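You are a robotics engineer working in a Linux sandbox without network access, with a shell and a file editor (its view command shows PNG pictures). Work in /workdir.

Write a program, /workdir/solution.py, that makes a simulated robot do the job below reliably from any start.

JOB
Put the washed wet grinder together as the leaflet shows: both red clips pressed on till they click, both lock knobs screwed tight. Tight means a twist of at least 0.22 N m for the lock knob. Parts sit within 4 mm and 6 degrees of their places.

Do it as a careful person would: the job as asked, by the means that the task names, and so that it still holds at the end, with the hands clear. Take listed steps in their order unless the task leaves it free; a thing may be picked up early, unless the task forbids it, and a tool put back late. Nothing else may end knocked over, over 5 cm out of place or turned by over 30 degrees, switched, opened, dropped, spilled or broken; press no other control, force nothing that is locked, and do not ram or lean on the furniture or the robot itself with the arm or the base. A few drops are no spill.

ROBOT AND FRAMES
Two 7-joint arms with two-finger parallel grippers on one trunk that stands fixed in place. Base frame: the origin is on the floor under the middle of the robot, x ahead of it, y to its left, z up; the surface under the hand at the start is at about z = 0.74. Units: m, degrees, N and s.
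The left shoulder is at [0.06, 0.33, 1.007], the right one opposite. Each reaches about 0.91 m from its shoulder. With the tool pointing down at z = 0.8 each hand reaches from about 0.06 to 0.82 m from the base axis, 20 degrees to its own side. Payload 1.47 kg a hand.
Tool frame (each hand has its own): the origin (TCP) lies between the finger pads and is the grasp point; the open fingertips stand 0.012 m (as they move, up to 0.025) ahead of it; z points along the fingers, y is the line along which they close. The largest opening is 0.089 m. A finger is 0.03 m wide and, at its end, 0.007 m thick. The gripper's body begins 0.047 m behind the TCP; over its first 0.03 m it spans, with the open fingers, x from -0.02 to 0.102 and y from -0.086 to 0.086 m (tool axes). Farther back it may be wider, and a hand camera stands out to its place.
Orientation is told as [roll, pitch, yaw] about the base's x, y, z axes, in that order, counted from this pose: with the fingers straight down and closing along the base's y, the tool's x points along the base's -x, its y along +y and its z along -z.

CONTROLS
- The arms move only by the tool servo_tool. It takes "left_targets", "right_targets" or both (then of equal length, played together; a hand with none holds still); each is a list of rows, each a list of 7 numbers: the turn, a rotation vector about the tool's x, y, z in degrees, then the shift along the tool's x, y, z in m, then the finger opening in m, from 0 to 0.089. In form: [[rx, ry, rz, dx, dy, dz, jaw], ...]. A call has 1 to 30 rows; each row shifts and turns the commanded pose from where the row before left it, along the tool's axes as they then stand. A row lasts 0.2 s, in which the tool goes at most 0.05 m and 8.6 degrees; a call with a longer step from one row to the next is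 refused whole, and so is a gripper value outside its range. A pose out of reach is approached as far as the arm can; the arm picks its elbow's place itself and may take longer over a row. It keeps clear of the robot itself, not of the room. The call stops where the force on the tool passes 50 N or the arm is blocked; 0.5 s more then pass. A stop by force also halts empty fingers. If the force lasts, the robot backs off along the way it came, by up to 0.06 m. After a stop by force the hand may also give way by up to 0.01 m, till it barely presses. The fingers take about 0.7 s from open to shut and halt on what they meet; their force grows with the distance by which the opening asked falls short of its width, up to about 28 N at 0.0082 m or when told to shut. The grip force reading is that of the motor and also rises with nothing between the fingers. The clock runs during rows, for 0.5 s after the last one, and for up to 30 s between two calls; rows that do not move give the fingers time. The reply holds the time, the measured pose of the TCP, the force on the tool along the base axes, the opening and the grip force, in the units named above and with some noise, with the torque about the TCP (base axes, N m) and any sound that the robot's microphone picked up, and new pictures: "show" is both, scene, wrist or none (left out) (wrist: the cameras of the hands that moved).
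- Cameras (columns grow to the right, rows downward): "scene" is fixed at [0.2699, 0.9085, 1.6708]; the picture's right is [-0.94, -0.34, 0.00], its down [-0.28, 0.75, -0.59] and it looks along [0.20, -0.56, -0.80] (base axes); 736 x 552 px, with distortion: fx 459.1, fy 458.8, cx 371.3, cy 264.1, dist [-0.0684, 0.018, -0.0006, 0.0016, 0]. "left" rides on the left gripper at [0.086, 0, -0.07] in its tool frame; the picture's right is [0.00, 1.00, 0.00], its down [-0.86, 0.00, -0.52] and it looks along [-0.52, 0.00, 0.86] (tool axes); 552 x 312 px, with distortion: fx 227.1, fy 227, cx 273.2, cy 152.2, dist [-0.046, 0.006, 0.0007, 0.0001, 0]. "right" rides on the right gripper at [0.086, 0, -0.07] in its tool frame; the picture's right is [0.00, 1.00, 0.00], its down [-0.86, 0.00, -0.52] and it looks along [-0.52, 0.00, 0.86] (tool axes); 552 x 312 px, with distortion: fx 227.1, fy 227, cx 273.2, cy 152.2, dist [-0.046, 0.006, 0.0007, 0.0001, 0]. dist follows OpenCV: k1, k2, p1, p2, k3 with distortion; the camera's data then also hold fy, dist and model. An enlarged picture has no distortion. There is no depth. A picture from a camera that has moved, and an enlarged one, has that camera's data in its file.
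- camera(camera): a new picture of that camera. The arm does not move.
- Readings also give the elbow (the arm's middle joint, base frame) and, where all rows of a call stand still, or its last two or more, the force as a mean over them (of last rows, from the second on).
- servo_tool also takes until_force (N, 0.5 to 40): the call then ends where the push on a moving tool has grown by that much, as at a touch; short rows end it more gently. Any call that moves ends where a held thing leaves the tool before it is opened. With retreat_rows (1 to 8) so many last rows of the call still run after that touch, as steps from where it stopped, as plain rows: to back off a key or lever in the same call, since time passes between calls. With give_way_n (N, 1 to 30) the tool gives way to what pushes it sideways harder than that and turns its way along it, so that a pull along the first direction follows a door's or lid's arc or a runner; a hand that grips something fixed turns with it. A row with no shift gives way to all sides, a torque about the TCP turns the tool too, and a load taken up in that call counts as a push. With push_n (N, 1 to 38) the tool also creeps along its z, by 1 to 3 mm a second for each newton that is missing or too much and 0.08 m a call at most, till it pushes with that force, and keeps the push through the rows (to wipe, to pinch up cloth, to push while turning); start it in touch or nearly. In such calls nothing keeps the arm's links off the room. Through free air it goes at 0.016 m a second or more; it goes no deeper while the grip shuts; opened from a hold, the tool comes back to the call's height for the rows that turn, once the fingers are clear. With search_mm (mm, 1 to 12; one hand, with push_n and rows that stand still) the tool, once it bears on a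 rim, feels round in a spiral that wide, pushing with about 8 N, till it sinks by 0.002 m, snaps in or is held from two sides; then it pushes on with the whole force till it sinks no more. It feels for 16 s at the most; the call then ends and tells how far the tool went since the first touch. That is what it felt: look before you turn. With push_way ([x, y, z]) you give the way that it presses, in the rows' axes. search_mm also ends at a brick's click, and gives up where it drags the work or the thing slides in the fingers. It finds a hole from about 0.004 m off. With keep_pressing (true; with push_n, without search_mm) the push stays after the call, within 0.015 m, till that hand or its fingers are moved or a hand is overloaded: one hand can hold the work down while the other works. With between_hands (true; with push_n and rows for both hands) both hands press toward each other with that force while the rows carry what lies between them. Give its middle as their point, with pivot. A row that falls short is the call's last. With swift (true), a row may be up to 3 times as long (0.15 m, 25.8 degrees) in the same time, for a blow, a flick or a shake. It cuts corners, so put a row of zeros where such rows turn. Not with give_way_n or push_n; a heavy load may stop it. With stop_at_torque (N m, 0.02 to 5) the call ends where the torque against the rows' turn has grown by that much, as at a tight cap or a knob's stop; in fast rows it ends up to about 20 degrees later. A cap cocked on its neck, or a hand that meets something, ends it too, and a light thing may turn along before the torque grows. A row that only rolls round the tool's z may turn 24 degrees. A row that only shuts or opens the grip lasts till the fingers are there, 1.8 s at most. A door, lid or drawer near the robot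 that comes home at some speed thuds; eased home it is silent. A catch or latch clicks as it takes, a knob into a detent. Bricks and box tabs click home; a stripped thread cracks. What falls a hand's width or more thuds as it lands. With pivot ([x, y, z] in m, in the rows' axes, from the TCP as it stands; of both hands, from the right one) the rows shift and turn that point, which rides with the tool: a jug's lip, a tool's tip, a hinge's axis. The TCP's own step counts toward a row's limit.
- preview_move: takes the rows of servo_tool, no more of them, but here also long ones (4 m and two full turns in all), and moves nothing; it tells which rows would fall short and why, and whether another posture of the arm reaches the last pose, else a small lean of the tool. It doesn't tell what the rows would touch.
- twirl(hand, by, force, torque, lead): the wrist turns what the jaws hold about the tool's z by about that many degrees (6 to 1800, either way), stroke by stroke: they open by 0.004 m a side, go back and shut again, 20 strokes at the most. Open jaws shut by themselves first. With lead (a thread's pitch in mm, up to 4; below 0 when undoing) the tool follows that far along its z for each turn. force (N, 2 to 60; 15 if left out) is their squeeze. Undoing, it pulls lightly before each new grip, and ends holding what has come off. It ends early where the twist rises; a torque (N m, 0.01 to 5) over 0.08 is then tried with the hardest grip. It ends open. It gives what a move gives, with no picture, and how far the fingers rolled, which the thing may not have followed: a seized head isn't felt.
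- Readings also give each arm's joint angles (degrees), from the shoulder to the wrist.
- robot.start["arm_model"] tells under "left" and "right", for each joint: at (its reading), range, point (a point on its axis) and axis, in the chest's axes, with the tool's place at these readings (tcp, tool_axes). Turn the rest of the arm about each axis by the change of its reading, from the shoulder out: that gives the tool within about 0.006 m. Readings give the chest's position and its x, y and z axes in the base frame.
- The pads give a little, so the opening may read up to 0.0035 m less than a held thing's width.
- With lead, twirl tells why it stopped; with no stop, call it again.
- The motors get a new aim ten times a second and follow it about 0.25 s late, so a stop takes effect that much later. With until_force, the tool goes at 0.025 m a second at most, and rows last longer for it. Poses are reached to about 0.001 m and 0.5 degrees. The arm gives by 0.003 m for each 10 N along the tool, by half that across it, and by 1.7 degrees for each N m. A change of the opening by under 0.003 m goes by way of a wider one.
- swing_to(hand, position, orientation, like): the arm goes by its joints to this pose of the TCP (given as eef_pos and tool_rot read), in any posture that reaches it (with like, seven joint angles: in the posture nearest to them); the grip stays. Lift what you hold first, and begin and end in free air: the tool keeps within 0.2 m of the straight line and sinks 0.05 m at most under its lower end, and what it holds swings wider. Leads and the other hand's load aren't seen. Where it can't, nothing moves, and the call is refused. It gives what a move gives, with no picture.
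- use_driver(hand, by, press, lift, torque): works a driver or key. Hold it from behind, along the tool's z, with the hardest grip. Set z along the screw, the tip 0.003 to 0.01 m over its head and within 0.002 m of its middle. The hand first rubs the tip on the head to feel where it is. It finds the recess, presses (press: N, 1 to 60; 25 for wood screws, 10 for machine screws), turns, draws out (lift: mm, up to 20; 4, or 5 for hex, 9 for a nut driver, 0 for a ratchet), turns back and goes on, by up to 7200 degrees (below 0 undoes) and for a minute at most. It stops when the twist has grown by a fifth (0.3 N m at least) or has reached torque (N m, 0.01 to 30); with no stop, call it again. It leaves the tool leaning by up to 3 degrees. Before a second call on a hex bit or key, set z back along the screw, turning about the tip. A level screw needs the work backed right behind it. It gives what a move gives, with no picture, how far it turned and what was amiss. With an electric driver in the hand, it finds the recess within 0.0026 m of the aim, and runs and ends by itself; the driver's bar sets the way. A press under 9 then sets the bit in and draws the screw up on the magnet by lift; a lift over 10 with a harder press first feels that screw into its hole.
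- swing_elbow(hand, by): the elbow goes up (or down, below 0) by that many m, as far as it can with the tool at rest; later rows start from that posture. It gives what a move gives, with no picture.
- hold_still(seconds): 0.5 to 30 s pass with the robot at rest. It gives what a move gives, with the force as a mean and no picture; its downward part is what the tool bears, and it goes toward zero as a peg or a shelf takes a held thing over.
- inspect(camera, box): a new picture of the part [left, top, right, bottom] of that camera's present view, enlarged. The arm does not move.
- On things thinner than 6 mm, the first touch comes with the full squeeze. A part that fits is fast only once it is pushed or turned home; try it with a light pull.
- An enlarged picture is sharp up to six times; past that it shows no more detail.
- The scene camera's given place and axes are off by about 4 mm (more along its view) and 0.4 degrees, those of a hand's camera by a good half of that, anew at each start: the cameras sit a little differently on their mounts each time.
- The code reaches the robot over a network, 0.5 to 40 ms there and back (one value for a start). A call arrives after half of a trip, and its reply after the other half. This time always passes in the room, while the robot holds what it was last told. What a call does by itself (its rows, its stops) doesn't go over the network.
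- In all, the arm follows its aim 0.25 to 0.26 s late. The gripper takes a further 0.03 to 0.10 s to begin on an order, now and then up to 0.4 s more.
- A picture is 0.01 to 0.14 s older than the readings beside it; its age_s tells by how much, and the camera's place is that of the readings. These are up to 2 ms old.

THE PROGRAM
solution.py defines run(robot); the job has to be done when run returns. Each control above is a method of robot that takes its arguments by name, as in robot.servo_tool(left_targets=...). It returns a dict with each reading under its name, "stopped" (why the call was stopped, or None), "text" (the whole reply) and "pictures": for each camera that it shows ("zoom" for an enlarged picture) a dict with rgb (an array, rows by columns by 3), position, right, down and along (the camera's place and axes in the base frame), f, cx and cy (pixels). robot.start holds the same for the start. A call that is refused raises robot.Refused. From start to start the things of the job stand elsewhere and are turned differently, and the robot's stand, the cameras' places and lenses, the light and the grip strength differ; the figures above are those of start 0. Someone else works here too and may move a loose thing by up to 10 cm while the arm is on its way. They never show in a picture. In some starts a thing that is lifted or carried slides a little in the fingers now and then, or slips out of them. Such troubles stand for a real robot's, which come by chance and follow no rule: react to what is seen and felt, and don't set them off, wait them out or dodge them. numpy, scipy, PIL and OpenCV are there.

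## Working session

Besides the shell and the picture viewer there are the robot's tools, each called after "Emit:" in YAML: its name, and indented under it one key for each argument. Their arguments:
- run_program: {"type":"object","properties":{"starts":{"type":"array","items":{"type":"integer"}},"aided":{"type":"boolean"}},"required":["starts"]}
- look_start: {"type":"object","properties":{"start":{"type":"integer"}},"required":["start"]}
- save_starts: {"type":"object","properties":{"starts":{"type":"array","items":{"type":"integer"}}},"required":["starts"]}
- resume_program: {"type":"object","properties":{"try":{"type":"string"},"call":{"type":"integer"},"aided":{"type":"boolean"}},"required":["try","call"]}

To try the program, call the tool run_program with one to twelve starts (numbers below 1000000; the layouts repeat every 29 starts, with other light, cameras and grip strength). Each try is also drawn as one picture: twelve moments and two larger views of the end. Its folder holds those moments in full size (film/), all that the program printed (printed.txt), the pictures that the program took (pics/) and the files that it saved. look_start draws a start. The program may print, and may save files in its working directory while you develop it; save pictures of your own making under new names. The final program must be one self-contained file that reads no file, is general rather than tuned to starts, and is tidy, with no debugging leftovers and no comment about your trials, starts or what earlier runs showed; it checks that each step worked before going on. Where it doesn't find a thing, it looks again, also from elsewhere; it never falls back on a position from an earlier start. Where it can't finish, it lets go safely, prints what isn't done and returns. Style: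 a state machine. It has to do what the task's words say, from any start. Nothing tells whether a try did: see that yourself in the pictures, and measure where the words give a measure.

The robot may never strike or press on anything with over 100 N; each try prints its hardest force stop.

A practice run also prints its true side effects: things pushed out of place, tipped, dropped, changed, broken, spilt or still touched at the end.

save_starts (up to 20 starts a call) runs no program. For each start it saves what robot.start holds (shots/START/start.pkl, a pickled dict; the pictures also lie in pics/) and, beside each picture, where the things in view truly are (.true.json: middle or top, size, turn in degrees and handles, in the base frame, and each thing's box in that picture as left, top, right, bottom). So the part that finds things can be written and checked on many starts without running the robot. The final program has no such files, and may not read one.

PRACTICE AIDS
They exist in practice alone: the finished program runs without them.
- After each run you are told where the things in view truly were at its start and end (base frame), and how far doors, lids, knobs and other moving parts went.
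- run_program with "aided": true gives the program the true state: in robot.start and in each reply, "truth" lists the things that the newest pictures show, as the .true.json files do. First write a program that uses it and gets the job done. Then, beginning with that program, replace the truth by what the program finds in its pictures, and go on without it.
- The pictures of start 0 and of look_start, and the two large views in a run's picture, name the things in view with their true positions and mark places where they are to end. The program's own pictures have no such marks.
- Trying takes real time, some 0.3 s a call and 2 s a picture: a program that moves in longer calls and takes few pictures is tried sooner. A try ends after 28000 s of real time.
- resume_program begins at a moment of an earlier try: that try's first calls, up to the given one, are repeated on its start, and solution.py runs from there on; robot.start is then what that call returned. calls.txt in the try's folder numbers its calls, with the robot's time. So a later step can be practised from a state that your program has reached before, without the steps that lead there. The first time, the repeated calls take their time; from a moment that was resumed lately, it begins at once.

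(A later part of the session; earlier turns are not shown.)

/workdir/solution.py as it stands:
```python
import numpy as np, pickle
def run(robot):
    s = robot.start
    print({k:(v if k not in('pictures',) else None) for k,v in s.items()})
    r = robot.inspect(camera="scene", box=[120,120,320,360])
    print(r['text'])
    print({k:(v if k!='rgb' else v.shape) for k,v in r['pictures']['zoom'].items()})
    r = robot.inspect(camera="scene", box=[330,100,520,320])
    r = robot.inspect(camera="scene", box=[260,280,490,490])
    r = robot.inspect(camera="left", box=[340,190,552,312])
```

View /workdir/pics/m.png

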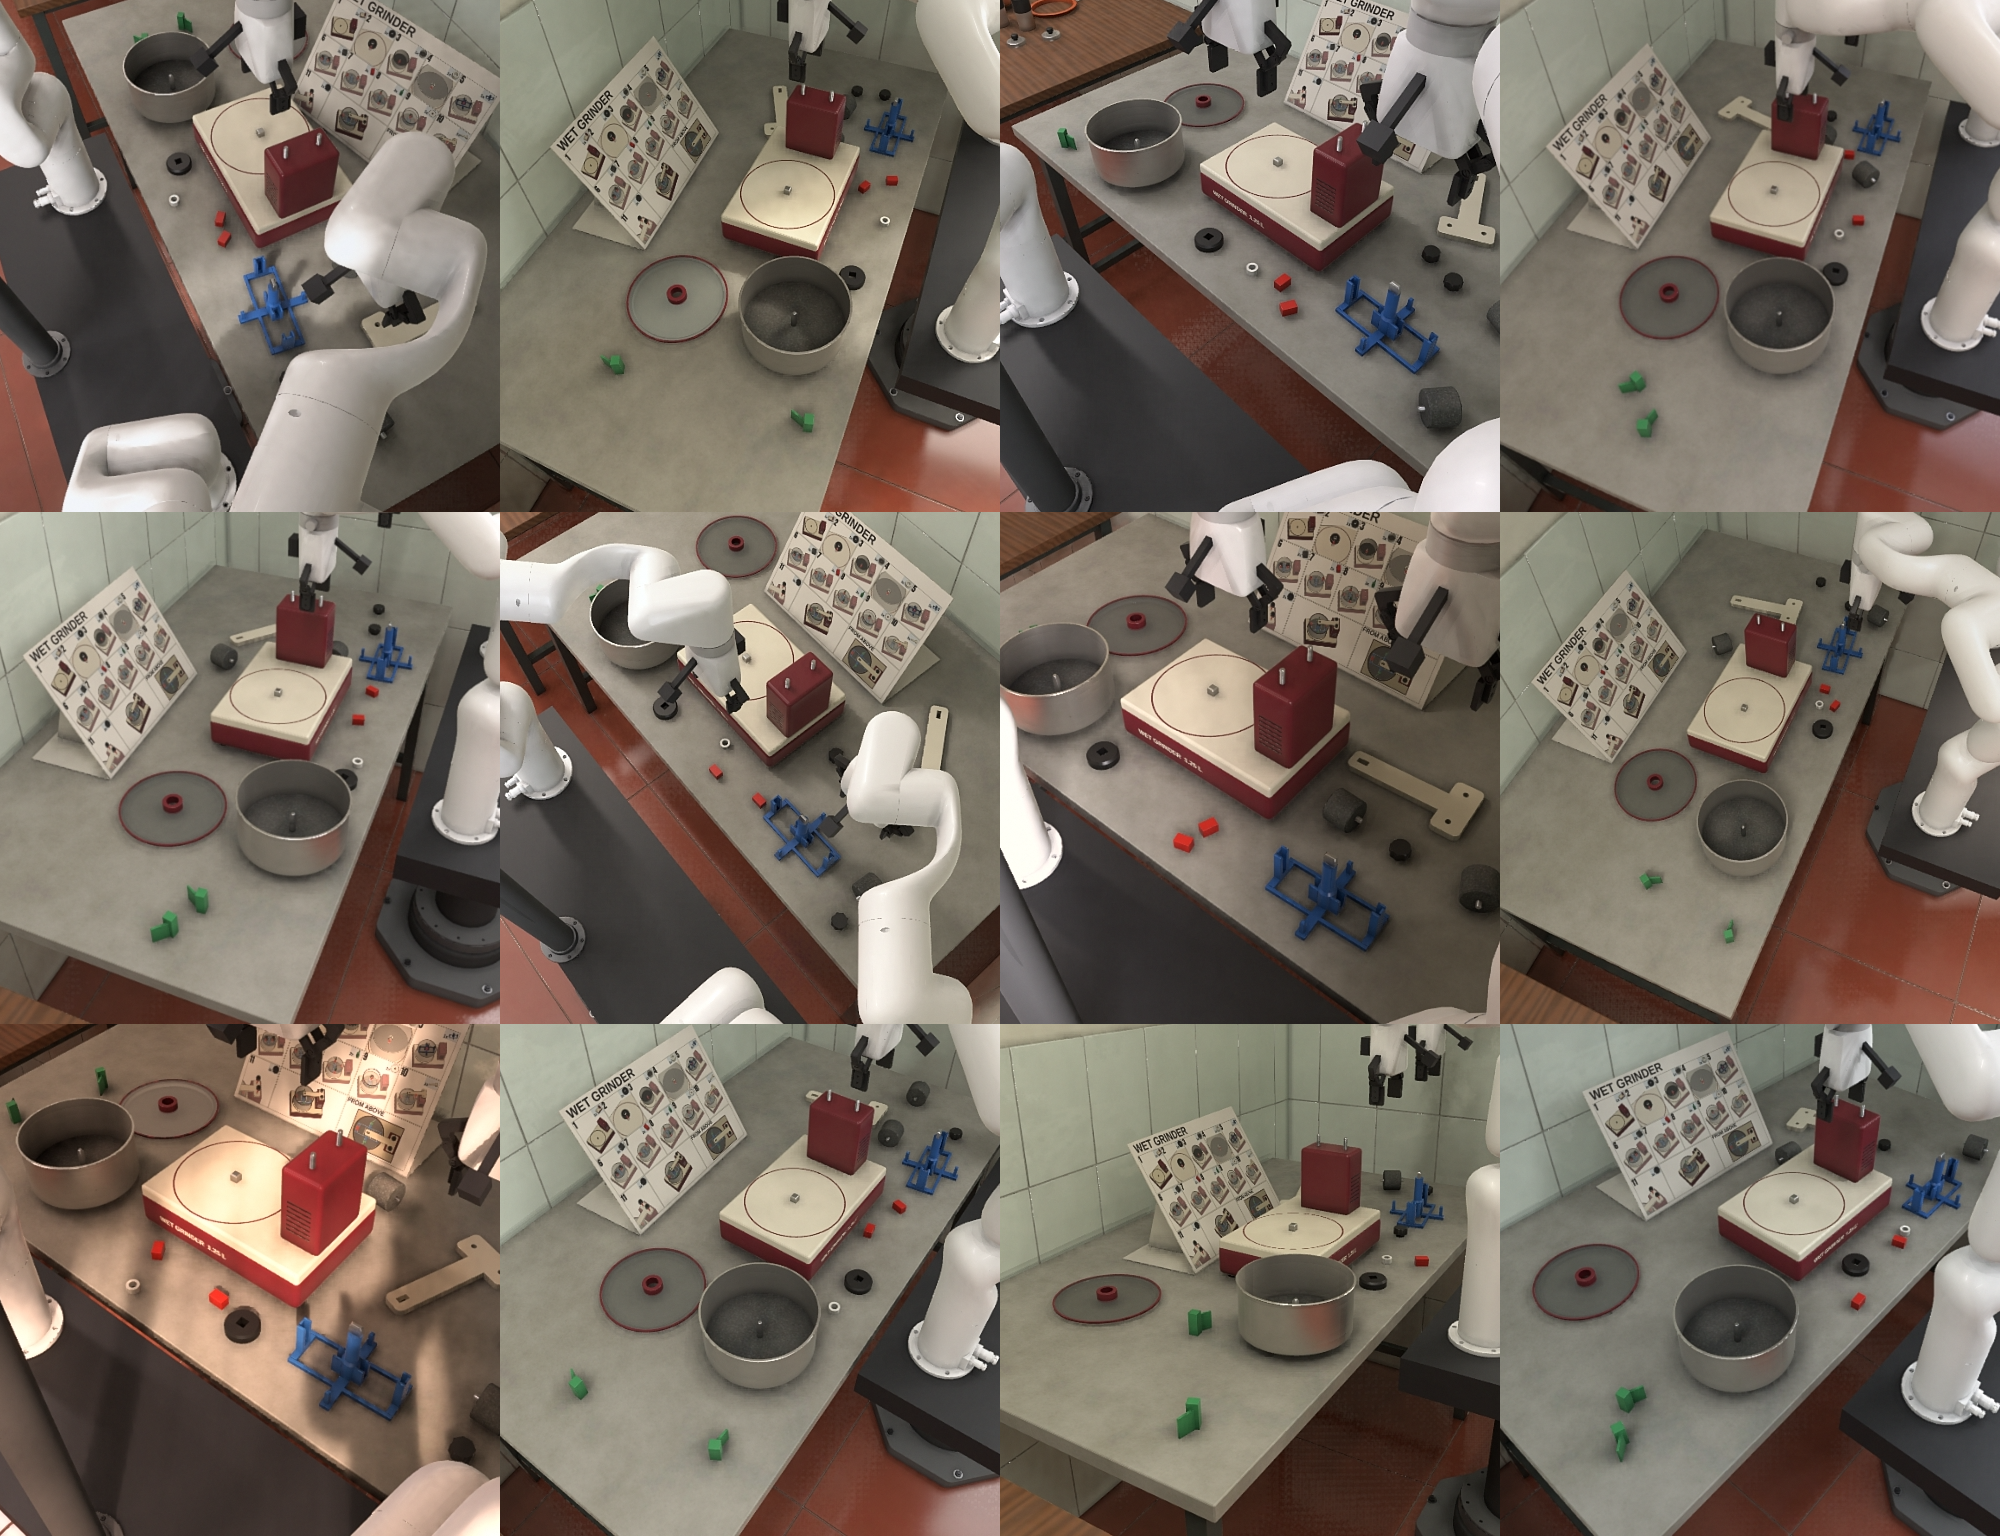

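```bash
cd /workdir; cat > /tmp/t.py <<'EOF'
import json,pickle,numpy as np,glob
allt={}
for s in range(15):
    th={}
    for c in ['scene','left','right']:
        for t in json.load(open(f'shots/{s}/pics/000_{c}.true.json'))['things']:
            th[(t['name'],tuple(t['centre']))]=t
    for k,t in th.items(): allt.setdefault(k[0],[]).append((s,t))
    st=pickle.load(open(f'shots/{s}/start.pkl','rb'))
    print(s,len(th),st['left_eef_pos'],st['left_tool_rot'],st['right_eef_pos'],st['right_tool_rot'],st['chest position'],st['chest axes'][0],np.round(st['pictures']['scene']['position'],2),st['pictures']['scene']['f'],st['pictures']['left']['f'],st['pictures']['right']['f'],st['pictures']['left']['rgb'].shape)
for n,l in allt.items():
    print(n,set(tuple(t['size']) for s,t in l), set(tuple(t['foot_top_z']) for s,t in l))
    print('   ',' '.join(f"{s}:({t['centre'][0]:.2f},{t['centre'][1]:.2f},{t['yaw']:.0f})" for s,t in l))
print(st.keys(), st['pictures']['left'].keys())
EOF
python3 /tmp/t.py
```

```text
0 15 [0.4628, 0.0012, 1.04] [0.0, 0.0, 0.0] [0.4703, -0.4353, 1.0415] [0.0, 0.0, 0.0] [-0.0001, -0.0, 1.0068] [1.0, -0.0002, 0.0] [0.27 0.91 1.67] 459.1 227.1 227.1 (312, 552, 3)
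1 15 [0.3851, 0.0712, 1.1405] [0.0, 0.0, 0.0] [0.379, -0.2653, 1.0697] [0.0, 0.0, 0.0] [-0.0001, -0.0001, 1.0071] [1.0, -0.0002, 0.0] [ 0.1  -0.51  1.78] 593.0 227.1 227.1 (312, 552, 3)
2 15 [0.5057, 0.0831, 1.0953] [0.0, 0.0, 0.0] [0.3762, -0.2693, 1.1321] [0.0, 0.0, 0.0] [-0.0, -0.0001, 1.0068] [1.0, -0.0002, 0.0] [0.25 0.91 1.65] 512.1 227.1 227.1 (312, 552, 3)
3 14 [0.3706, 0.1264, 1.1337] [0.0, 0.0, 0.0] [0.3495, -0.1762, 1.1397] [0.0, 0.0, 0.0] [0.0001, 0.0001, 1.0071] [1.0, -0.0002, 0.0] [-0.1  -0.4   1.52] 569.9 227.1 227.1 (312, 552, 3)
4 16 [0.4806, 0.1269, 1.0393] [0.0, 0.0, 0.0] [0.4258, -0.1814, 1.0535] [0.0, -0.1, -0.1] [0.0001, 0.0, 1.0069] [1.0, -0.0002, 0.0] [0.22 0.97 1.66] 519.0 227.1 227.1 (312, 552, 3)
5 15 [0.449, 0.112, 1.0413] [0.0, 0.0, 0.0] [0.3868, -0.2539, 1.0912] [0.0, 0.0, 0.0] [-0.0001, 0.0, 1.0071] [1.0, -0.0002, 0.0] [0.07 1.36 1.7 ] 706.8 227.1 227.1 (312, 552, 3)
6 14 [0.3803, 0.0928, 1.0597] [0.0, 0.0, 0.0] [0.4342, -0.2421, 1.0348] [0.0, 0.0, 0.0] [0.0, -0.0, 1.0069] [1.0, -0.0002, 0.0] [ 0.03 -0.47  2.13] 704.9 227.1 227.1 (312, 552, 3)
7 13 [0.4181, 0.199, 1.0509] [0.0, 0.0, 0.0] [0.3653, -0.1409, 1.1419] [0.0, 0.0, 0.0] [0.0003, -0.0, 1.0069] [1.0, -0.0002, 0.0] [-0.2  -0.36  1.62] 713.1 227.1 227.1 (312, 552, 3)
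8 15 [0.3774, 0.1041, 1.0967] [0.0, 0.0, 0.0] [0.4224, -0.2768, 1.0741] [0.0, 0.0, 0.0] [0.0001, -0.0, 1.007] [1.0, 0.0, 0.0] [0.18 1.08 2.04] 589.1 227.1 227.1 (312, 552, 3)
9 15 [0.3804, 0.0931, 1.1393] [0.0, 0.0, 0.0] [0.419, -0.1963, 1.0474] [0.0, -0.1, -0.1] [0.0, 0.0001, 1.0069] [1.0, -0.0002, 0.0] [-0.21 -0.36  1.58] 691.4 227.1 227.1 (312, 552, 3)
10 15 [0.3804, 0.0929, 1.08] [0.0, 0.0, 0.0] [0.4993, -0.3914, 1.07] [0.0, 0.0, 0.0] [-0.0002, -0.0, 1.0069] [1.0, -0.0002, 0.0] [0.01 0.96 1.62] 562.6 227.1 227.1 (312, 552, 3)
11 15 [0.3906, 0.0279, 1.0829] [0.0, 0.0, 0.0] [0.441, -0.3733, 1.0701] [0.0, 0.0, 0.0] [0.0002, -0.0, 1.007] [1.0, 0.0, 0.0] [-0.18  1.43  1.36] 713.1 227.1 227.1 (312, 552, 3)
12 15 [0.4476, 0.1172, 1.0421] [0.0, 0.0, 0.0] [0.3967, -0.2379, 1.1025] [0.0, 0.0, 0.0] [-0.0001, 0.0, 1.007] [1.0, -0.0002, 0.0] [-0.09  0.92  1.56] 579.8 227.1 227.1 (312, 552, 3)
13 15 [0.3736, 0.1175, 1.1414] [0.0, 0.0, 0.0] [0.4211, -0.1921, 1.0413] [0.0, -0.1, -0.1] [-0.0, -0.0, 1.0071] [1.0, -0.0002, 0.0] [0.12 1.35 1.71] 655.2 227.1 227.1 (312, 552, 3)
14 15 [0.3846, 0.0729, 1.0988] [0.0, 0.0, 0.0] [0.3263, -0.217, 1.1396] [0.0, 0.0, 0.0] [0.0001, -0.0, 1.0069] [1.0, -0.0002, 0.0] [0.4  0.73 1.82] 455.1 227.1 227.1 (312, 552, 3)
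black coupler {(0.056, 0.056, 0.016)} {(0.74, 0.756)}
    0:(0.28,0.08,-94) 1:(0.28,0.30,89) 2:(0.31,0.29,-78) 3:(0.36,0.23,-174) 4:(0.32,0.29,4) 5:(0.31,0.31,-103) 6:(0.36,0.29,6) 7:(0.28,0.38,-96) 8:(0.41,0.21,14) 9:(0.27,0.07,92) 10:(0.26,0.28,174) 11:(0.32,0.22,38) 12:(0.34,0.18,94) 13:(0.42,0.31,-12) 14:(0.42,0.26,-107)
grinder drum {(0.204, 0.204, 0.11)} {(0.74, 0.85)}
    0:(0.32,0.51,-96) 1:(0.35,0.50,-72) 2:(0.38,0.45,-96) 3:(0.41,0.53,-99) 4:(0.38,0.47,-98) 5:(0.35,0.50,-89) 6:(0.43,0.48,-98) 7:(0.32,0.55,-90) 8:(0.47,0.58,-78) 9:(0.35,0.52,-90) 10:(0.34,0.51,-90) 11:(0.35,0.48,-92) 12:(0.37,0.48,-96) 13:(0.49,0.57,-88) 14:(0.47,0.49,-99)
white bush {(0.022, 0.022, 0.012)} {(0.74, 0.752)}
    0:(0.23,0.14,-31) 1:(0.24,0.21,97) 2:(0.28,0.11,-81) 3:(0.37,0.12,82) 4:(0.34,0.18,-92) 5:(0.30,0.24,-84) 6:(0.41,0.13,-129) 8:(0.44,0.13,13) 9:(0.22,0.25,109) 10:(0.27,0.37,-94) 11:(0.34,0.11,-37) 12:(0.32,0.02,149) 13:(0.43,0.41,151) 14:(0.42,0.13,-84)
roller cradle {(0.17, 0.136, 0.118)} {(0.74, 0.858)}
    0:(0.30,-0.17,-81) 1:(0.31,-0.10,-97) 2:(0.35,-0.20,-89) 3:(0.43,-0.14,-93) 4:(0.34,-0.21,-91) 5:(0.34,-0.17,-87) 6:(0.39,-0.14,-89) 7:(0.28,-0.08,-88) 8:(0.46,-0.08,-85) 9:(0.30,-0.11,-87) 10:(0.29,-0.13,-83) 11:(0.39,-0.20,-81) 12:(0.34,-0.14,-90) 13:(0.43,-0.09,-85) 14:(0.44,-0.15,-92)
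roller stone {(0.064, 0.056, 0.056)} {(0.74, 0.796)}
    0:(0.63,0.03,146) 0:(0.48,-0.36,-71) 1:(0.48,-0.09,-146) 1:(0.36,-0.37,-84) 2:(0.48,-0.08,88) 2:(0.49,-0.23,84) 3:(0.35,-0.28,139) 3:(0.57,-0.28,-115) 4:(0.46,-0.12,-89) 4:(0.33,-0.01,-35) 5:(0.46,-0.12,-90) 5:(0.71,-0.01,158) 6:(0.56,-0.23,67) 6:(0.42,-0.31,176) 7:(0.42,-0.01,-93) 7:(0.42,-0.25,-157) 8:(0.78,0.05,-133) 8:(0.39,-0.24,164) 9:(0.36,-0.30,-92) 9:(0.64,0.05,82) 10:(0.44,-0.38,-80) 10:(0.42,-0.17,-81) 11:(0.54,-0.03,88) 11:(0.52,-0.37,28) 12:(0.67,-0.01,84) 12:(0.34,-0.35,-173) 13:(0.56,-0.02,-90) 13:(0.61,-0.35,-153) 14:(0.57,-0.09,-79) 14:(0.57,-0.18,-79)
green wiper {(0.026, 0.04, 0.044)} {(0.74, 0.784)}
    0:(0.22,0.67,-53) 0:(0.55,0.69,-95) 1:(0.47,0.71,-125) 1:(0.34,0.69,68) 2:(0.67,0.65,-64) 2:(0.31,0.62,-74) 3:(0.34,0.71,-139) 4:(0.59,0.68,-21) 4:(0.53,0.73,-159) 5:(0.47,0.78,-10) 5:(0.45,0.70,-85) 6:(0.41,0.64,109) 7:(0.29,0.87,136) 8:(0.41,0.79,-141) 8:(0.62,0.76,151) 9:(0.57,0.71,157) 9:(0.39,0.78,-13) 10:(0.28,0.71,-150) 10:(0.54,0.77,-90) 11:(0.51,0.55,-172) 11:(0.35,0.80,24) 12:(0.37,0.74,75) 12:(0.42,0.68,-167) 13:(0.48,0.80,-174) 13:(0.44,0.74,32) 14:(0.45,0.69,-73) 14:(0.69,0.68,171)
drum lid {(0.208, 0.208, 0.024)} {(0.74, 0.764)}
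    0:(0.57,0.48,-179) 1:(0.64,0.57,-77) 2:(0.63,0.47,-88) 3:(0.67,0.61,-167) 4:(0.63,0.47,-90) 5:(0.59,0.51,-83) 6:(0.78,0.56,9) 7:(0.57,0.61,70) 8:(0.74,0.53,-179) 9:(0.60,0.55,-90) 10:(0.58,0.53,-93) 11:(0.73,0.55,153) 12:(0.71,0.56,23) 13:(0.82,0.66,89) 14:(0.78,0.46,2)
lock arm {(0.219, 0.106, 0.013)} {(0.74, 0.753)}
    0:(0.59,-0.15,-84) 1:(0.55,-0.26,180) 2:(0.65,-0.18,115) 3:(0.80,-0.08,-156) 4:(0.67,-0.16,-16) 5:(0.67,-0.20,-130) 6:(0.74,-0.17,-144) 7:(0.54,-0.06,-87) 8:(0.73,-0.16,-173) 9:(0.54,-0.13,-23) 10:(0.59,-0.24,-174) 11:(0.70,-0.19,111) 12:(0.70,-0.22,16) 13:(0.72,-0.10,-2) 14:(0.68,-0.18,-90)
red clip {(0.017, 0.027, 0.018)} {(0.74, 0.758)}
    0:(0.30,0.29,-77) 0:(0.40,-0.04,-56) 1:(0.30,0.12,-37) 1:(0.29,0.07,-55) 2:(0.36,0.03,156) 2:(0.30,-0.02,111) 3:(0.38,0.05,-91) 3:(0.34,0.01,62) 4:(0.31,0.13,108) 4:(0.39,-0.10,-76) 5:(0.34,0.10,107) 5:(0.34,-0.02,67) 6:(0.38,-0.02,1) 6:(0.35,0.09,1) 7:(0.27,0.14,-111) 7:(0.23,0.15,15) 8:(0.40,0.12,-15) 8:(0.45,0.08,-88) 9:(0.28,0.13,178) 9:(0.30,0.27,122) 10:(0.31,0.15,10) 10:(0.29,0.04,71) 11:(0.27,0.08,-59) 11:(0.43,-0.01,116) 12:(0.28,0.26,-175) 12:(0.31,0.06,103) 13:(0.43,0.16,16) 13:(0.44,0.09,146) 14:(0.39,0.01,149) 14:(0.43,0.20,91)
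lock knob {(0.033, 0.033, 0.022)} {(0.74, 0.762)}
    0:(0.35,-0.34,172) 0:(0.45,-0.13,-144) 1:(0.27,-0.24,176) 1:(0.36,-0.28,11) 2:(0.40,-0.35,-13) 2:(0.48,-0.34,92) 3:(0.62,-0.10,18) 3:(0.59,-0.17,-4) 4:(0.48,-0.24,-20) 4:(0.60,-0.31,91) 5:(0.40,-0.31,-53) 5:(0.42,-0.42,67) 6:(0.33,-0.32,180) 6:(0.57,-0.05,-85) 7:(0.42,-0.12,127) 7:(0.57,-0.27,98) 8:(0.61,-0.33,-35) 8:(0.49,-0.26,-101) 9:(0.50,-0.27,-135) 9:(0.29,-0.29,-176) 10:(0.29,-0.29,163) 10:(0.47,-0.06,141) 11:(0.42,-0.38,-145) 11:(0.37,-0.05,-69) 12:(0.53,-0.23,81) 12:(0.50,-0.09,-142) 13:(0.58,-0.25,33) 13:(0.65,-0.24,-105) 14:(0.45,-0.43,109) 14:(0.56,-0.37,-137)
grinder base {(0.332, 0.224, 0.248)} {(0.74, 0.988)}
    0:(0.45,0.18,-90) 1:(0.45,0.18,-90) 2:(0.50,0.13,-90) 3:(0.55,0.18,-90) 4:(0.50,0.13,-90) 5:(0.50,0.13,-90) 6:(0.55,0.18,-90) 7:(0.45,0.23,-90) 8:(0.60,0.23,-90) 9:(0.45,0.18,-90) 10:(0.45,0.18,-90) 11:(0.50,0.18,-90) 12:(0.50,0.13,-90) 13:(0.60,0.23,-90) 14:(0.60,0.13,-90)
leaflet {(0.42, 0.193, 0.265)} {(0.74, 1.005)}
    4:(0.85,0.18,-89)
dict_keys(['stopped', 'text', 'clock', 'left_eef_pos', 'left_tool_rot', 'left_contact_force', 'left_wrist_torque', 'left_grip_width', 'left_gripper_force', 'left_joint angles', 'left_elbow', 'right_eef_pos', 'right_tool_rot', 'right_contact_force', 'right_wrist_torque', 'right_grip_width', 'right_gripper_force', 'right_joint angles', 'right_elbow', 'chest position', 'chest axes', 'pictures', 'arm_model']) dict_keys(['position', 'right', 'down', 'along', 'f', 'cx', 'cy', 'fy', 'dist', 'model', 'age_s', 'rgb'])
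```

```bash
mkdir -p /workdir/dev; cd /workdir; cat > dev/lib0.py <<'EOF'
import numpy as np, pickle, cv2
from scipy.spatial.transform import Rotation as Rot
R0=np.diag([-1.,1,-1])
def rpy(r,p,y): return Rot.from_euler('xyz',[r,p,y],degrees=True).as_matrix()@R0
class B:
    def __init__(s,robot):
        s.r=robot; s.last=robot.start; s.jaw={h:min(0.089,robot.start[h+'_grip_width']) for h in('left','right')}
        s.n=0
    def pose(s,h):
        return np.array(s.last[h+'_eef_pos']),rpy(*s.last[h+'_tool_rot'])
    def rows(s,h,p,R,jaw=None,step=0.045,ang=8.0,nmin=1):
        p0,Ra=s.pose(h)
        if jaw is not None: s.jaw[h]=jaw
        rv=Rot.from_matrix(Ra.T@R).as_rotvec()
        n=int(max(nmin,np.ceil(np.linalg.norm(p-p0)/step),np.ceil(np.degrees(np.linalg.norm(rv))/ang)))
        out=[];Rc=Ra
        for i in range(n):
            out.append([*np.degrees(rv/n),*(Rc.T@(p-p0)/n),s.jaw[h]])
            Rc=Rc@Rot.from_rotvec(rv/n).as_matrix()
        return [[float(x) for x in r] for r in out]
    def move(s,h,p,R=None,jaw=None,step=0.045,ang=8.0,**kw):
        p=np.array(p,float)
        if R is None: R=s.pose(h)[1]
        rows=s.rows(h,p,R,jaw,step,ang)
        for i in range(0,len(rows),30):
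            s.last=s.r.servo_tool(**{h+'_targets':rows[i:i+30]},**kw)
            if s.last['stopped']: break
        s.rep(h,'move')
        return s.last
    def rep(s,h,tag):
        l=s.last
        print(tag,h,l['clock'],l[h+'_eef_pos'],l[h+'_tool_rot'],'F',l[h+'_contact_force'],'T',l[h+'_wrist_torque'],'w',l[h+'_grip_width'],l[h+'_gripper_force'],'stop',l['stopped'],{k:v for k,v in l.items() if not(k.startswith('left_') or k.startswith('right_') or k in('clock','text','pictures','stopped','truth','chest position','chest axes','arm_model'))})
    def zoom_at(s,cam,pic,P,half):
        d=np.array(P)-pic['position']; z=d@pic['along']
        u=pic['cx']+pic['f']*(d@pic['right'])/z; v=pic['cy']+pic['f']*(d@pic['down'])/z
        H,W=pic['rgb'].shape[:2]
        hw=half*pic['f']/z; hh=hw
        return s.r.inspect(camera=cam,box=[int(max(0,u-hw)),int(max(0,v-hh)),int(min(W,u+hw)),int(min(H,v+hh))])
EOF
cat dev/lib0.py - > solution.py <<'EOF'
def run(robot):
    b=B(robot)
    b.move('left',[0.55,0.25,1.12],rpy(0,-22,0))
    r=b.move('left',[0.66,0.25,1.08],rpy(0,-22,0),show='both')
    print(r['text'])
    for y in range(0,312-78+1,58):
        for x in range(110,440-137+1,96):
            robot.inspect(camera='left',box=[x,y,x+138,y+78])
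EOF
```

```text
(no output)
```

Emit:
run_program:
  starts: [0]
  aided: true

```text
start 0: the program ran to its end; ended at 3 s after 17 calls; force stops 0; side effects: none; picture: runs/003_start0/film.png
truly, at the start (base frame, m): black coupler middle [0.283, 0.078, 0.748], turned -94.0 degrees; grinder drum middle [0.319, 0.51, 0.795], turned -96.0 degrees; white bush middle [0.227, 0.139, 0.746], turned -31.0 degrees; roller cradle middle [0.301, -0.171, 0.799], turned -81.0 degrees; roller stone middle [0.634, 0.033, 0.768], turned 146.0 degrees; green wiper middle [0.216, 0.666, 0.762], turned -53.0 degrees; roller stone middle [0.483, -0.36, 0.768], turned -71.0 degrees; green wiper middle [0.553, 0.69, 0.762], turned -95.0 degrees; drum lid middle [0.574, 0.484, 0.752], turned -179.0 degrees; lock arm middle [0.594, -0.15, 0.746], turned -84.0 degrees; red clip middle [0.3, 0.287, 0.749], turned -77.0 degrees; red clip middle [0.403, -0.037, 0.749], turned -56.0 degrees; lock knob middle [0.351, -0.343, 0.751], turned 172.0 degrees; lock knob middle [0.451, -0.127, 0.751], turned -144.0 degrees; grinder base middle [0.45, 0.184, 0.864], turned -90.0 degrees
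truly, at the end (base frame, m): black coupler middle [0.283, 0.078, 0.748], turned -94.0 degrees; grinder drum middle [0.319, 0.51, 0.795], turned -96.0 degrees; white bush middle [0.227, 0.139, 0.746], turned -31.0 degrees; roller cradle middle [0.301, -0.171, 0.799], turned -81.0 degrees; roller stone middle [0.634, 0.033, 0.768], turned 146.0 degrees; green wiper middle [0.216, 0.666, 0.762], turned -53.0 degrees; roller stone middle [0.483, -0.36, 0.768], turned -71.0 degrees; green wiper middle [0.553, 0.69, 0.762], turned -95.0 degrees; drum lid middle [0.574, 0.484, 0.752], turned -179.0 degrees; lock arm middle [0.594, -0.15, 0.746], turned -84.0 degrees; red clip middle [0.3, 0.287, 0.749], turned -77.0 degrees; red clip middle [0.403, -0.037, 0.749], turned -56.0 degrees; lock knob middle [0.351, -0.343, 0.751], turned 172.0 degrees; lock knob middle [0.451, -0.127, 0.751], turned -144.0 degrees; leaflet middle [0.816, 0.369, 0.873], turned -90.0 degrees; grinder base middle [0.45, 0.184, 0.864], turned -90.0 degrees
move left 2.0 [0.5498, 0.2467, 1.1211] [-0.1, -21.9, -0.1] F [-0.5, 0.0, 0.2] T [0.04, 0.01, 0.01] w 0.0891 0.0 stop None {"left joints allow a turn about the tool's z of": [10.0, -360.0]}
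move left 3.1 [0.6605, 0.2507, 1.0814] [0.0, -22.0, 0.0] F [0.0, -0.6, 0.7] T [0.0, 0.06, 0.0] w 0.0891 0.1 stop None {"left joints allow a turn about the tool's z of": [0.0, -350.0]}
clock: 3.1
left_eef_pos: [0.6605, 0.2507, 1.0814]
left_tool_rot: [0.0, -22.0, 0.0]
left_contact_force: [0.0, -0.6, 0.7]
left_wrist_torque: [0.0, 0.06, 0.0]
left_grip_width: 0.0891
left_gripper_force: 0.1
left_joint angles: [10.1, 8.0, -1.7, 96.0, -3.5, 54.3, -170.0]
left_elbow: [0.1532, 0.3156, 1.2931]
right_eef_pos: [0.4703, -0.4352, 1.0417]
right_tool_rot: [-0.1, 0.0, 0.0]
right_contact_force: [0.3, 0.4, -0.5]
right_wrist_torque: [0.01, 0.0, -0.01]
right_grip_width: 0.0887
right_gripper_force: 0.1
right_joint angles: [-78.6, -21.0, 55.1, 115.6, 17.5, 77.3, 150.7]
right_elbow: [0.0863, -0.246, 1.2897]
left joints allow a turn about the tool's z of: [0.0, -350.0]
chest position: [-0.0002, -0.0, 1.0068]
chest axes: [[1.0, 0.0, 0.0001], [0.0, 1.0, 0.0], [-0.0001, 0.0, 1.0]]
```

```bash
cd /workdir; ls runs/003_start0/pics | head -20
```

```text
000_left.json
000_left.png
000_right.json
000_right.png
000_scene.json
000_scene.png
002_left.json
002_left.png
002_scene.json
002_scene.png
003_zoom.json
003_zoom.png
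004_zoom.json
004_zoom.png
005_zoom.json
005_zoom.png
006_zoom.json
006_zoom.png
007_zoom.json
007_zoom.png
```

View /workdir/runs/003_start0/pics/002_left.png

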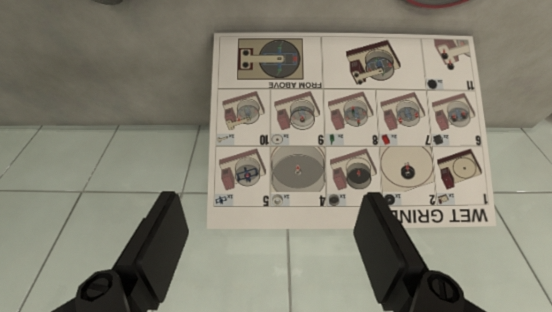

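```bash
cd /workdir; cat dev/lib0.py - > solution.py <<'EOF'
def run(robot):
    b=B(robot)
    b.move('left',[0.55,0.25,1.12],rpy(0,-22,0))
    r=b.move('left',[0.66,0.25,1.08],rpy(0,-22,0))
    r=b.move('left',[0.70,0.37,1.06],rpy(0,-15,0),show='wrist')
    pic=r['pictures']['left']
    ims=[]
    for x in range(90,460-137+1,110):
      for y in range(0,312-78+1,75):
            ims.append(robot.inspect(camera='left',box=[x,y,x+138,y+78])['pictures']['zoom'])
    pickle.dump((pic,ims),open('z.pkl','wb'))
EOF
```

```text
(no output)
```

Emit:
run_program:
  starts: [0]
  aided: true

```text
start 0: the program ran to its end; ended at 5 s after 15 calls; force stops 0; side effects: none; picture: runs/004_start0/film.png
truly, at the start (base frame, m): black coupler middle [0.283, 0.078, 0.748], turned -94.0 degrees; grinder drum middle [0.319, 0.51, 0.795], turned -96.0 degrees; white bush middle [0.227, 0.139, 0.746], turned -31.0 degrees; roller cradle middle [0.301, -0.171, 0.799], turned -81.0 degrees; roller stone middle [0.634, 0.033, 0.768], turned 146.0 degrees; green wiper middle [0.216, 0.666, 0.762], turned -53.0 degrees; roller stone middle [0.483, -0.36, 0.768], turned -71.0 degrees; green wiper middle [0.553, 0.69, 0.762], turned -95.0 degrees; drum lid middle [0.574, 0.484, 0.752], turned -179.0 degrees; lock arm middle [0.594, -0.15, 0.746], turned -84.0 degrees; red clip middle [0.3, 0.287, 0.749], turned -77.0 degrees; red clip middle [0.403, -0.037, 0.749], turned -56.0 degrees; lock knob middle [0.351, -0.343, 0.751], turned 172.0 degrees; lock knob middle [0.451, -0.127, 0.751], turned -144.0 degrees; grinder base middle [0.45, 0.184, 0.864], turned -90.0 degrees
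truly, at the end (base frame, m): black coupler middle [0.283, 0.078, 0.748], turned -94.0 degrees; grinder drum middle [0.319, 0.51, 0.795], turned -96.0 degrees; white bush middle [0.227, 0.139, 0.746], turned -31.0 degrees; roller cradle middle [0.301, -0.171, 0.799], turned -81.0 degrees; roller stone middle [0.634, 0.033, 0.768], turned 146.0 degrees; green wiper middle [0.216, 0.666, 0.762], turned -53.0 degrees; roller stone middle [0.483, -0.36, 0.768], turned -71.0 degrees; green wiper middle [0.553, 0.69, 0.762], turned -95.0 degrees; drum lid middle [0.574, 0.484, 0.752], turned -179.0 degrees; lock arm middle [0.594, -0.15, 0.746], turned -84.0 degrees; red clip middle [0.3, 0.287, 0.749], turned -77.0 degrees; red clip middle [0.403, -0.037, 0.749], turned -56.0 degrees; lock knob middle [0.351, -0.343, 0.751], turned 172.0 degrees; lock knob middle [0.451, -0.127, 0.751], turned -144.0 degrees; leaflet middle [0.816, 0.369, 0.873], turned -90.0 degrees; grinder base middle [0.45, 0.184, 0.864], turned -90.0 degrees
move left 2.0 [0.5496, 0.2469, 1.1211] [0.0, -21.8, 0.1] F [-0.7, -0.1, 0.1] T [0.05, -0.01, 0.01] w 0.0891 0.0 stop None {"left joints allow a turn about the tool's z of": [10.0, -360.0]}
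move left 3.9 [0.6599, 0.2494, 1.0805] [0.0, -22.1, 0.1] F [0.1, -0.6, -0.2] T [0.0, 0.03, 0.0] w 0.0891 0.0 stop None {"left joints allow a turn about the tool's z of": [0.0, -350.0]}
move left 5.1 [0.7006, 0.3735, 1.0633] [0.1, -15.4, -0.3] F [-0.1, -0.1, -0.2] T [0.0, 0.0, 0.0] w 0.0891 0.1 stop None {"left joints allow a turn about the tool's z of": [0.0, -360.0]}
```

```bash
cd /workdir; cat > /tmp/t.py <<'EOF'
import pickle,numpy as np,cv2
pic,ims=pickle.load(open('runs/004_start0/z.pkl','rb'))
f=ims[0]['f'];print(f,ims[0]['rgb'].shape)
W,H=int(552*f/227.1),int(312*f/227.1)
M=np.zeros((H,W,3),np.uint8)
for z in ims:
    s=f/z['f']
    A=np.array([[s,0,W/2-z['cx']*s],[0,s,H/2-z['cy']*s]])
    w=cv2.warpAffine(z['rgb'],A,(W,H)); m=cv2.warpAffine(np.ones(z['rgb'].shape[:2],np.uint8),A,(W,H),flags=cv2.INTER_NEAREST)
    m=cv2.erode(m,np.ones((3,3)))
    M[m>0]=w[m>0]
M=M[::-1,::-1]
ys,xs=np.nonzero(M.sum(2)); M=M[ys.min():ys.max(),xs.min():xs.max()]
cv2.imwrite('pics/leaf.png',M[...,::-1]);print(M.shape)
EOF
python3 /tmp/t.py
```

```text
836.6 (315, 552, 3)
(1148, 1392, 3)
```

View /workdir/pics/leaf.png

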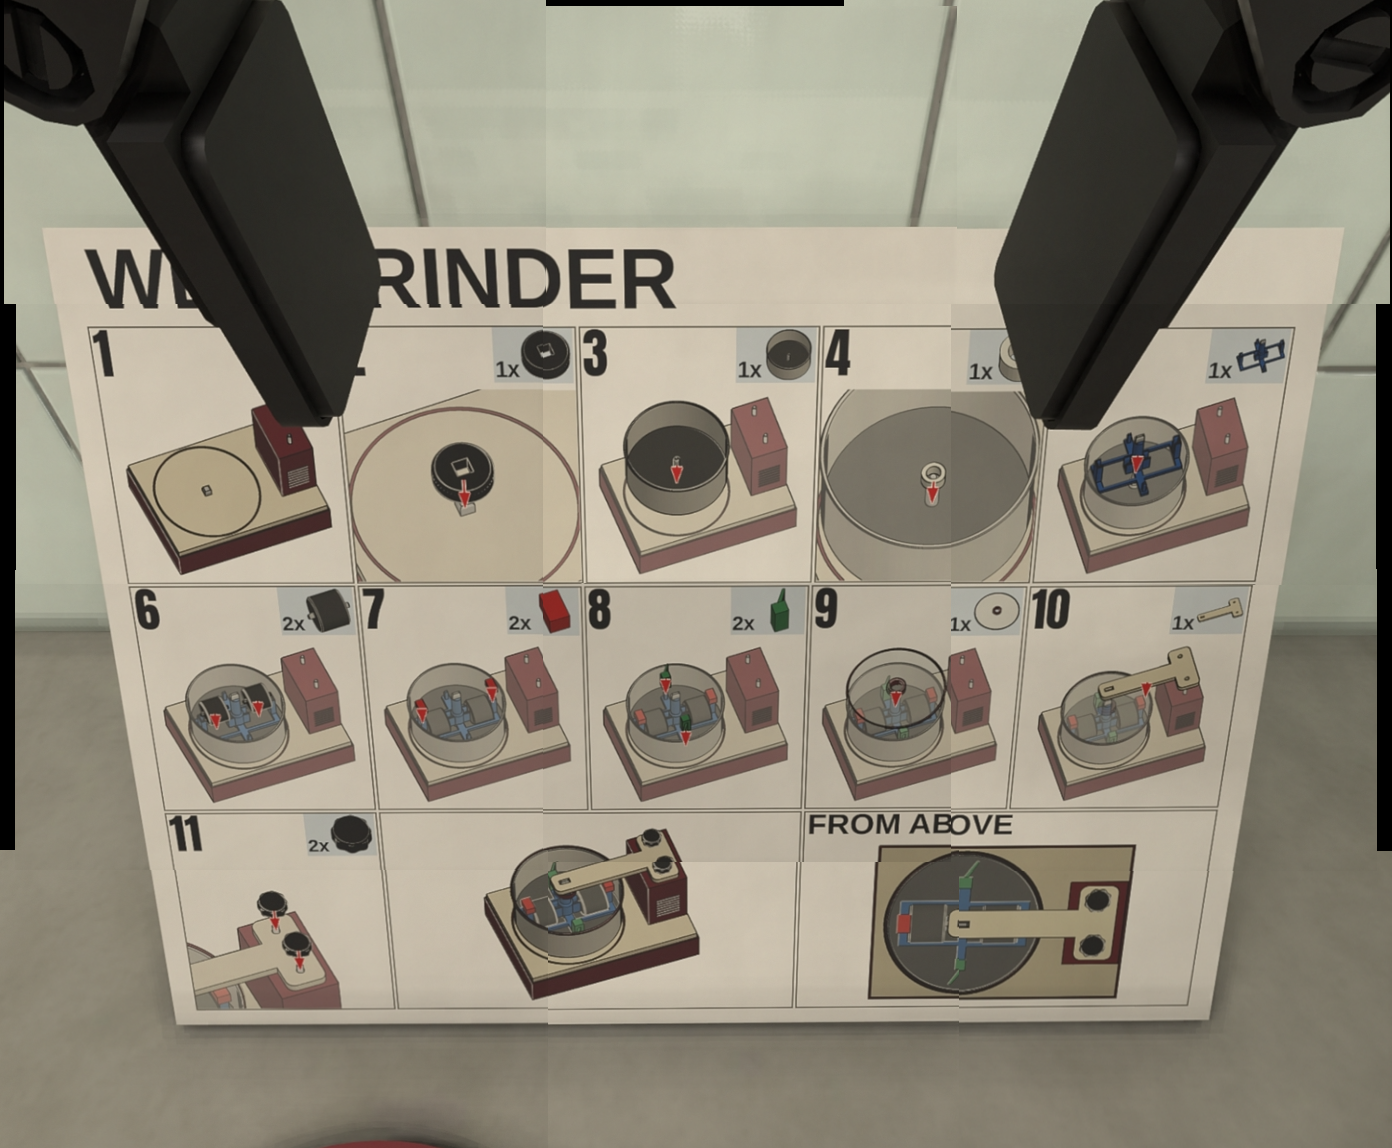

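```bash
cd /workdir; cat >> dev/lib0.py <<'EOF'
CP=np.array([0.086,0,-0.07]); CA=np.array([-0.5173,0,0.8558])
def view(b,h,P,yaw,pitch,dist,half,tag,store,safe=1.08):
    R=rpy(0,pitch,yaw)
    p=np.array(P)-dist*(R@CA)-R@CP
    p0,_=b.pose(h)
    if safe:
        b.move(h,[p0[0],p0[1],max(p0[2],safe)])
        b.move(h,[p[0],p[1],max(p[2],safe)],R)
    b.move(h,p,R)
    b.last=b.r.hold_still(seconds=0.5)
    pic=b.r.camera(camera=h)['pictures'][h]
    z=b.zoom_at(h,pic,P,half)['pictures']['zoom']
    store.append((tag,z,pic,{k:v for k,v in b.last.items() if k!='pictures'}))
def T(robot,name,i=0):
    return [t for t in robot.start['truth'] if t['name']==name][i]
EOF
sed -i 's/^        s.rep(h,.move.)/        if s.last["stopped"]: s.rep(h,"move")/' dev/lib0.py
cat dev/lib0.py - > solution.py <<'EOF'
def run(robot):
    b=B(robot); S=[]
    view(b,'left',[0.79,0.22,0.80],0,0,0.24,0.05,'leaf',S,safe=1.12)
    view(b,'left',[0.79,0.35,0.80],0,0,0.24,0.05,'leaf',S,safe=1.12)
    b.move('left',[0.45,0.35,1.12],rpy(0,0,60))
    c=T(robot,'roller cradle')['centre']
    for yaw,pitch in [(9,31),(9,0),(9,-20),(54,0),(99,0),(99,-15),(144,0),(189,0)]:
        view(b,'right',c,yaw,pitch,0.24,0.10,'cradle',S,safe=0)
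    c=T(robot,'roller stone',1)['centre']
    for yaw,pitch in [(199,0),(109,0),(19,31),(19,-15)]:
        view(b,'right',c,yaw,pitch,0.2,0.045,'stone',S,safe=0)
    c=T(robot,'lock knob',0)['centre']
    for yaw,pitch in [(19,-15),(19,31)]:
        view(b,'right',c,yaw,pitch,0.17,0.025,'knob',S,safe=0)
    c=T(robot,'lock arm',0)['centre']
    for yaw,pitch in [(6,31),(6,-15)]:
        view(b,'right',c,yaw,pitch,0.22,0.12,'arm',S,safe=0.95)
    b.move('right',[0.45,-0.35,1.1],rpy(0,0,60))
    c=T(robot,'green wiper',1)['centre']
    for yaw,pitch in [(85,31),(85,0),(175,0),(130,0),(40,-10)]:
        view(b,'left',c,yaw,pitch,0.18,0.035,'wiper',S,safe=0.95)
    c=T(robot,'drum lid')['centre']
    for yaw,pitch in [(90,31),(90,-10)]:
        view(b,'left',c,yaw,pitch,0.27,0.12,'lid',S,safe=0.98)
    c=T(robot,'grinder drum')['centre']
    for yaw,pitch in [(180,31),(180,0)]:
        view(b,'left',c,yaw,pitch,0.27,0.13,'drum',S,safe=0.98)
    c=T(robot,'red clip')['centre']
    for yaw,pitch in [(103,31),(103,0)]:
        view(b,'left',c,yaw,pitch,0.24,0.025,'clip',S,safe=0.98)
    c=T(robot,'white bush')['centre']
    for yaw,pitch in [(90,31),(90,0)]:
        view(b,'left',c,yaw,pitch,0.2,0.02,'bush',S,safe=0.98)
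    c=T(robot,'black coupler')['centre']
    for yaw,pitch in [(90,31),(90,0)]:
        view(b,'left',c,yaw,pitch,0.2,0.04,'coupler',S,safe=0.98)
    pickle.dump(S,open('z.pkl','wb'))
EOF
cat > dev/mont.py <<'EOF'
import numpy as np,cv2
def mont(ims,fn,cols=3,size=None,labels=None):
    if size: ims=[cv2.resize(i,None,fx=size/max(i.shape[:2]),fy=size/max(i.shape[:2]),interpolation=cv2.INTER_CUBIC) for i in ims]
    H=max(i.shape[0] for i in ims);W=max(i.shape[1] for i in ims)
    rows=(len(ims)+cols-1)//cols
    M=np.zeros((H*rows,W*cols,3),np.uint8)
    for k,i in enumerate(ims):
        if i.ndim==2: i=np.dstack([i]*3)
        i=np.ascontiguousarray(i).copy()
        if labels: cv2.putText(i,str(labels[k]),(3,14),0,0.5,(255,255,0),1)
        M[(k//cols)*H:(k//cols)*H+i.shape[0],(k%cols)*W:(k%cols)*W+i.shape[1]]=i
    cv2.imwrite(fn,M[...,::-1])
EOF
```

```text
(no output)
```

Emit:
run_program:
  starts: [0]
  aided: true

```text
start 0: the program ran to its end; ended at 151 s after 172 calls; force stops 0; side effects: none; picture: runs/005_start0/film.png
truly, at the start (base frame, m): black coupler middle [0.283, 0.078, 0.748], turned -94.0 degrees; grinder drum middle [0.319, 0.51, 0.795], turned -96.0 degrees; white bush middle [0.227, 0.139, 0.746], turned -31.0 degrees; roller cradle middle [0.301, -0.171, 0.799], turned -81.0 degrees; roller stone middle [0.634, 0.033, 0.768], turned 146.0 degrees; green wiper middle [0.216, 0.666, 0.762], turned -53.0 degrees; roller stone middle [0.483, -0.36, 0.768], turned -71.0 degrees; green wiper middle [0.553, 0.69, 0.762], turned -95.0 degrees; drum lid middle [0.574, 0.484, 0.752], turned -179.0 degrees; lock arm middle [0.594, -0.15, 0.746], turned -84.0 degrees; red clip middle [0.3, 0.287, 0.749],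 turned -77.0 degrees; red clip middle [0.403, -0.037, 0.749], turned -56.0 degrees; lock knob middle [0.351, -0.343, 0.751], turned 172.0 degrees; lock knob middle [0.451, -0.127, 0.751], turned -144.0 degrees; grinder base middle [0.45, 0.184, 0.864], turned -90.0 degrees
truly, at the end (base frame, m): black coupler middle [0.283, 0.078, 0.748], turned -94.0 degrees; grinder drum middle [0.319, 0.51, 0.795], turned -96.0 degrees; white bush middle [0.227, 0.139, 0.746], turned -31.0 degrees; roller cradle middle [0.301, -0.171, 0.799], turned -81.0 degrees; roller stone middle [0.634, 0.033, 0.768], turned 146.0 degrees; green wiper middle [0.216, 0.666, 0.762], turned -53.0 degrees; roller stone middle [0.483, -0.36, 0.768], turned -71.0 degrees; green wiper middle [0.553, 0.69, 0.762], turned -95.0 degrees; drum lid middle [0.574, 0.484, 0.752], turned -179.0 degrees; lock arm middle [0.594, -0.15, 0.746], turned -84.0 degrees; red clip middle [0.3, 0.287, 0.749], turned -77.0 degrees; red clip middle [0.403, -0.037, 0.749], turned -56.0 degrees; lock knob middle [0.351, -0.343, 0.751], turned 172.0 degrees; lock knob middle [0.451, -0.127, 0.751], turned -144.0 degrees; grinder base middle [0.45, 0.184, 0.864], turned -90.0 degrees
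```

```bash
cd /workdir; cat > /tmp/t.py <<'EOF'
import sys; sys.path.insert(0,'dev')
import pickle,numpy as np,cv2
from mont import mont
S=pickle.load(open('runs/005_start0/z.pkl','rb'))
for i,s in enumerate(S): print(i,s[0],s[1]['rgb'].shape,s[1]['f'],end='; ')
mont([s[1]['rgb'] for s in S[2:10]],'pics/a.png',3,size=620,labels=range(2,10))
mont([s[1]['rgb'] for s in S[:2]+S[10:]],'pics/b.png',6,size=330,labels=[0,1]+list(range(10,50)))
EOF
python3 /tmp/t.py
```

```text
0 leaf (315, 552, 3) 756.4; 1 leaf (315, 552, 3) 748.6; 2 cradle (315, 552, 3) 369.7; 3 cradle (315, 552, 3) 373.6; 4 cradle (315, 552, 3) 371.7; 5 cradle (315, 552, 3) 373.8; 6 cradle (315, 552, 3) 371.7; 7 cradle (315, 552, 3) 373.8; 8 cradle (315, 552, 3) 373.8; 9 cradle (315, 552, 3) 373.8; 10 stone (315, 552, 3) 689.7; 11 stone (315, 552, 3) 703.5; 12 stone (315, 552, 3) 696.2; 13 stone (315, 552, 3) 696.8; 14 knob (315, 552, 3) 1063.2; 15 knob (315, 552, 3) 1096.5; 16 arm (315, 552, 3) 372.4; 17 arm (315, 552, 3) 281.2; 18 wiper (315, 552, 3) 1096.5; 19 wiper (315, 552, 3) 808.0; 20 wiper (315, 552, 3) 799.2; 21 wiper (315, 552, 3) 808.0; 22 wiper (315, 552, 3) 790.6; 23 lid (315, 552, 3) 348.9; 24 lid (315, 552, 3) 348.9; 25 drum (315, 552, 3) 320.6; 26 drum (315, 552, 3) 320.6; 27 clip (315, 552, 3) 1484.9; 28 clip (315, 552, 3) 1515.7; 29 bush (315, 552, 3) 1584.3; 30 bush (315, 552, 3) 1550.7; 31 coupler (315, 552, 3) 773.1; 32 coupler (315, 552, 3) 790.6; 
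```

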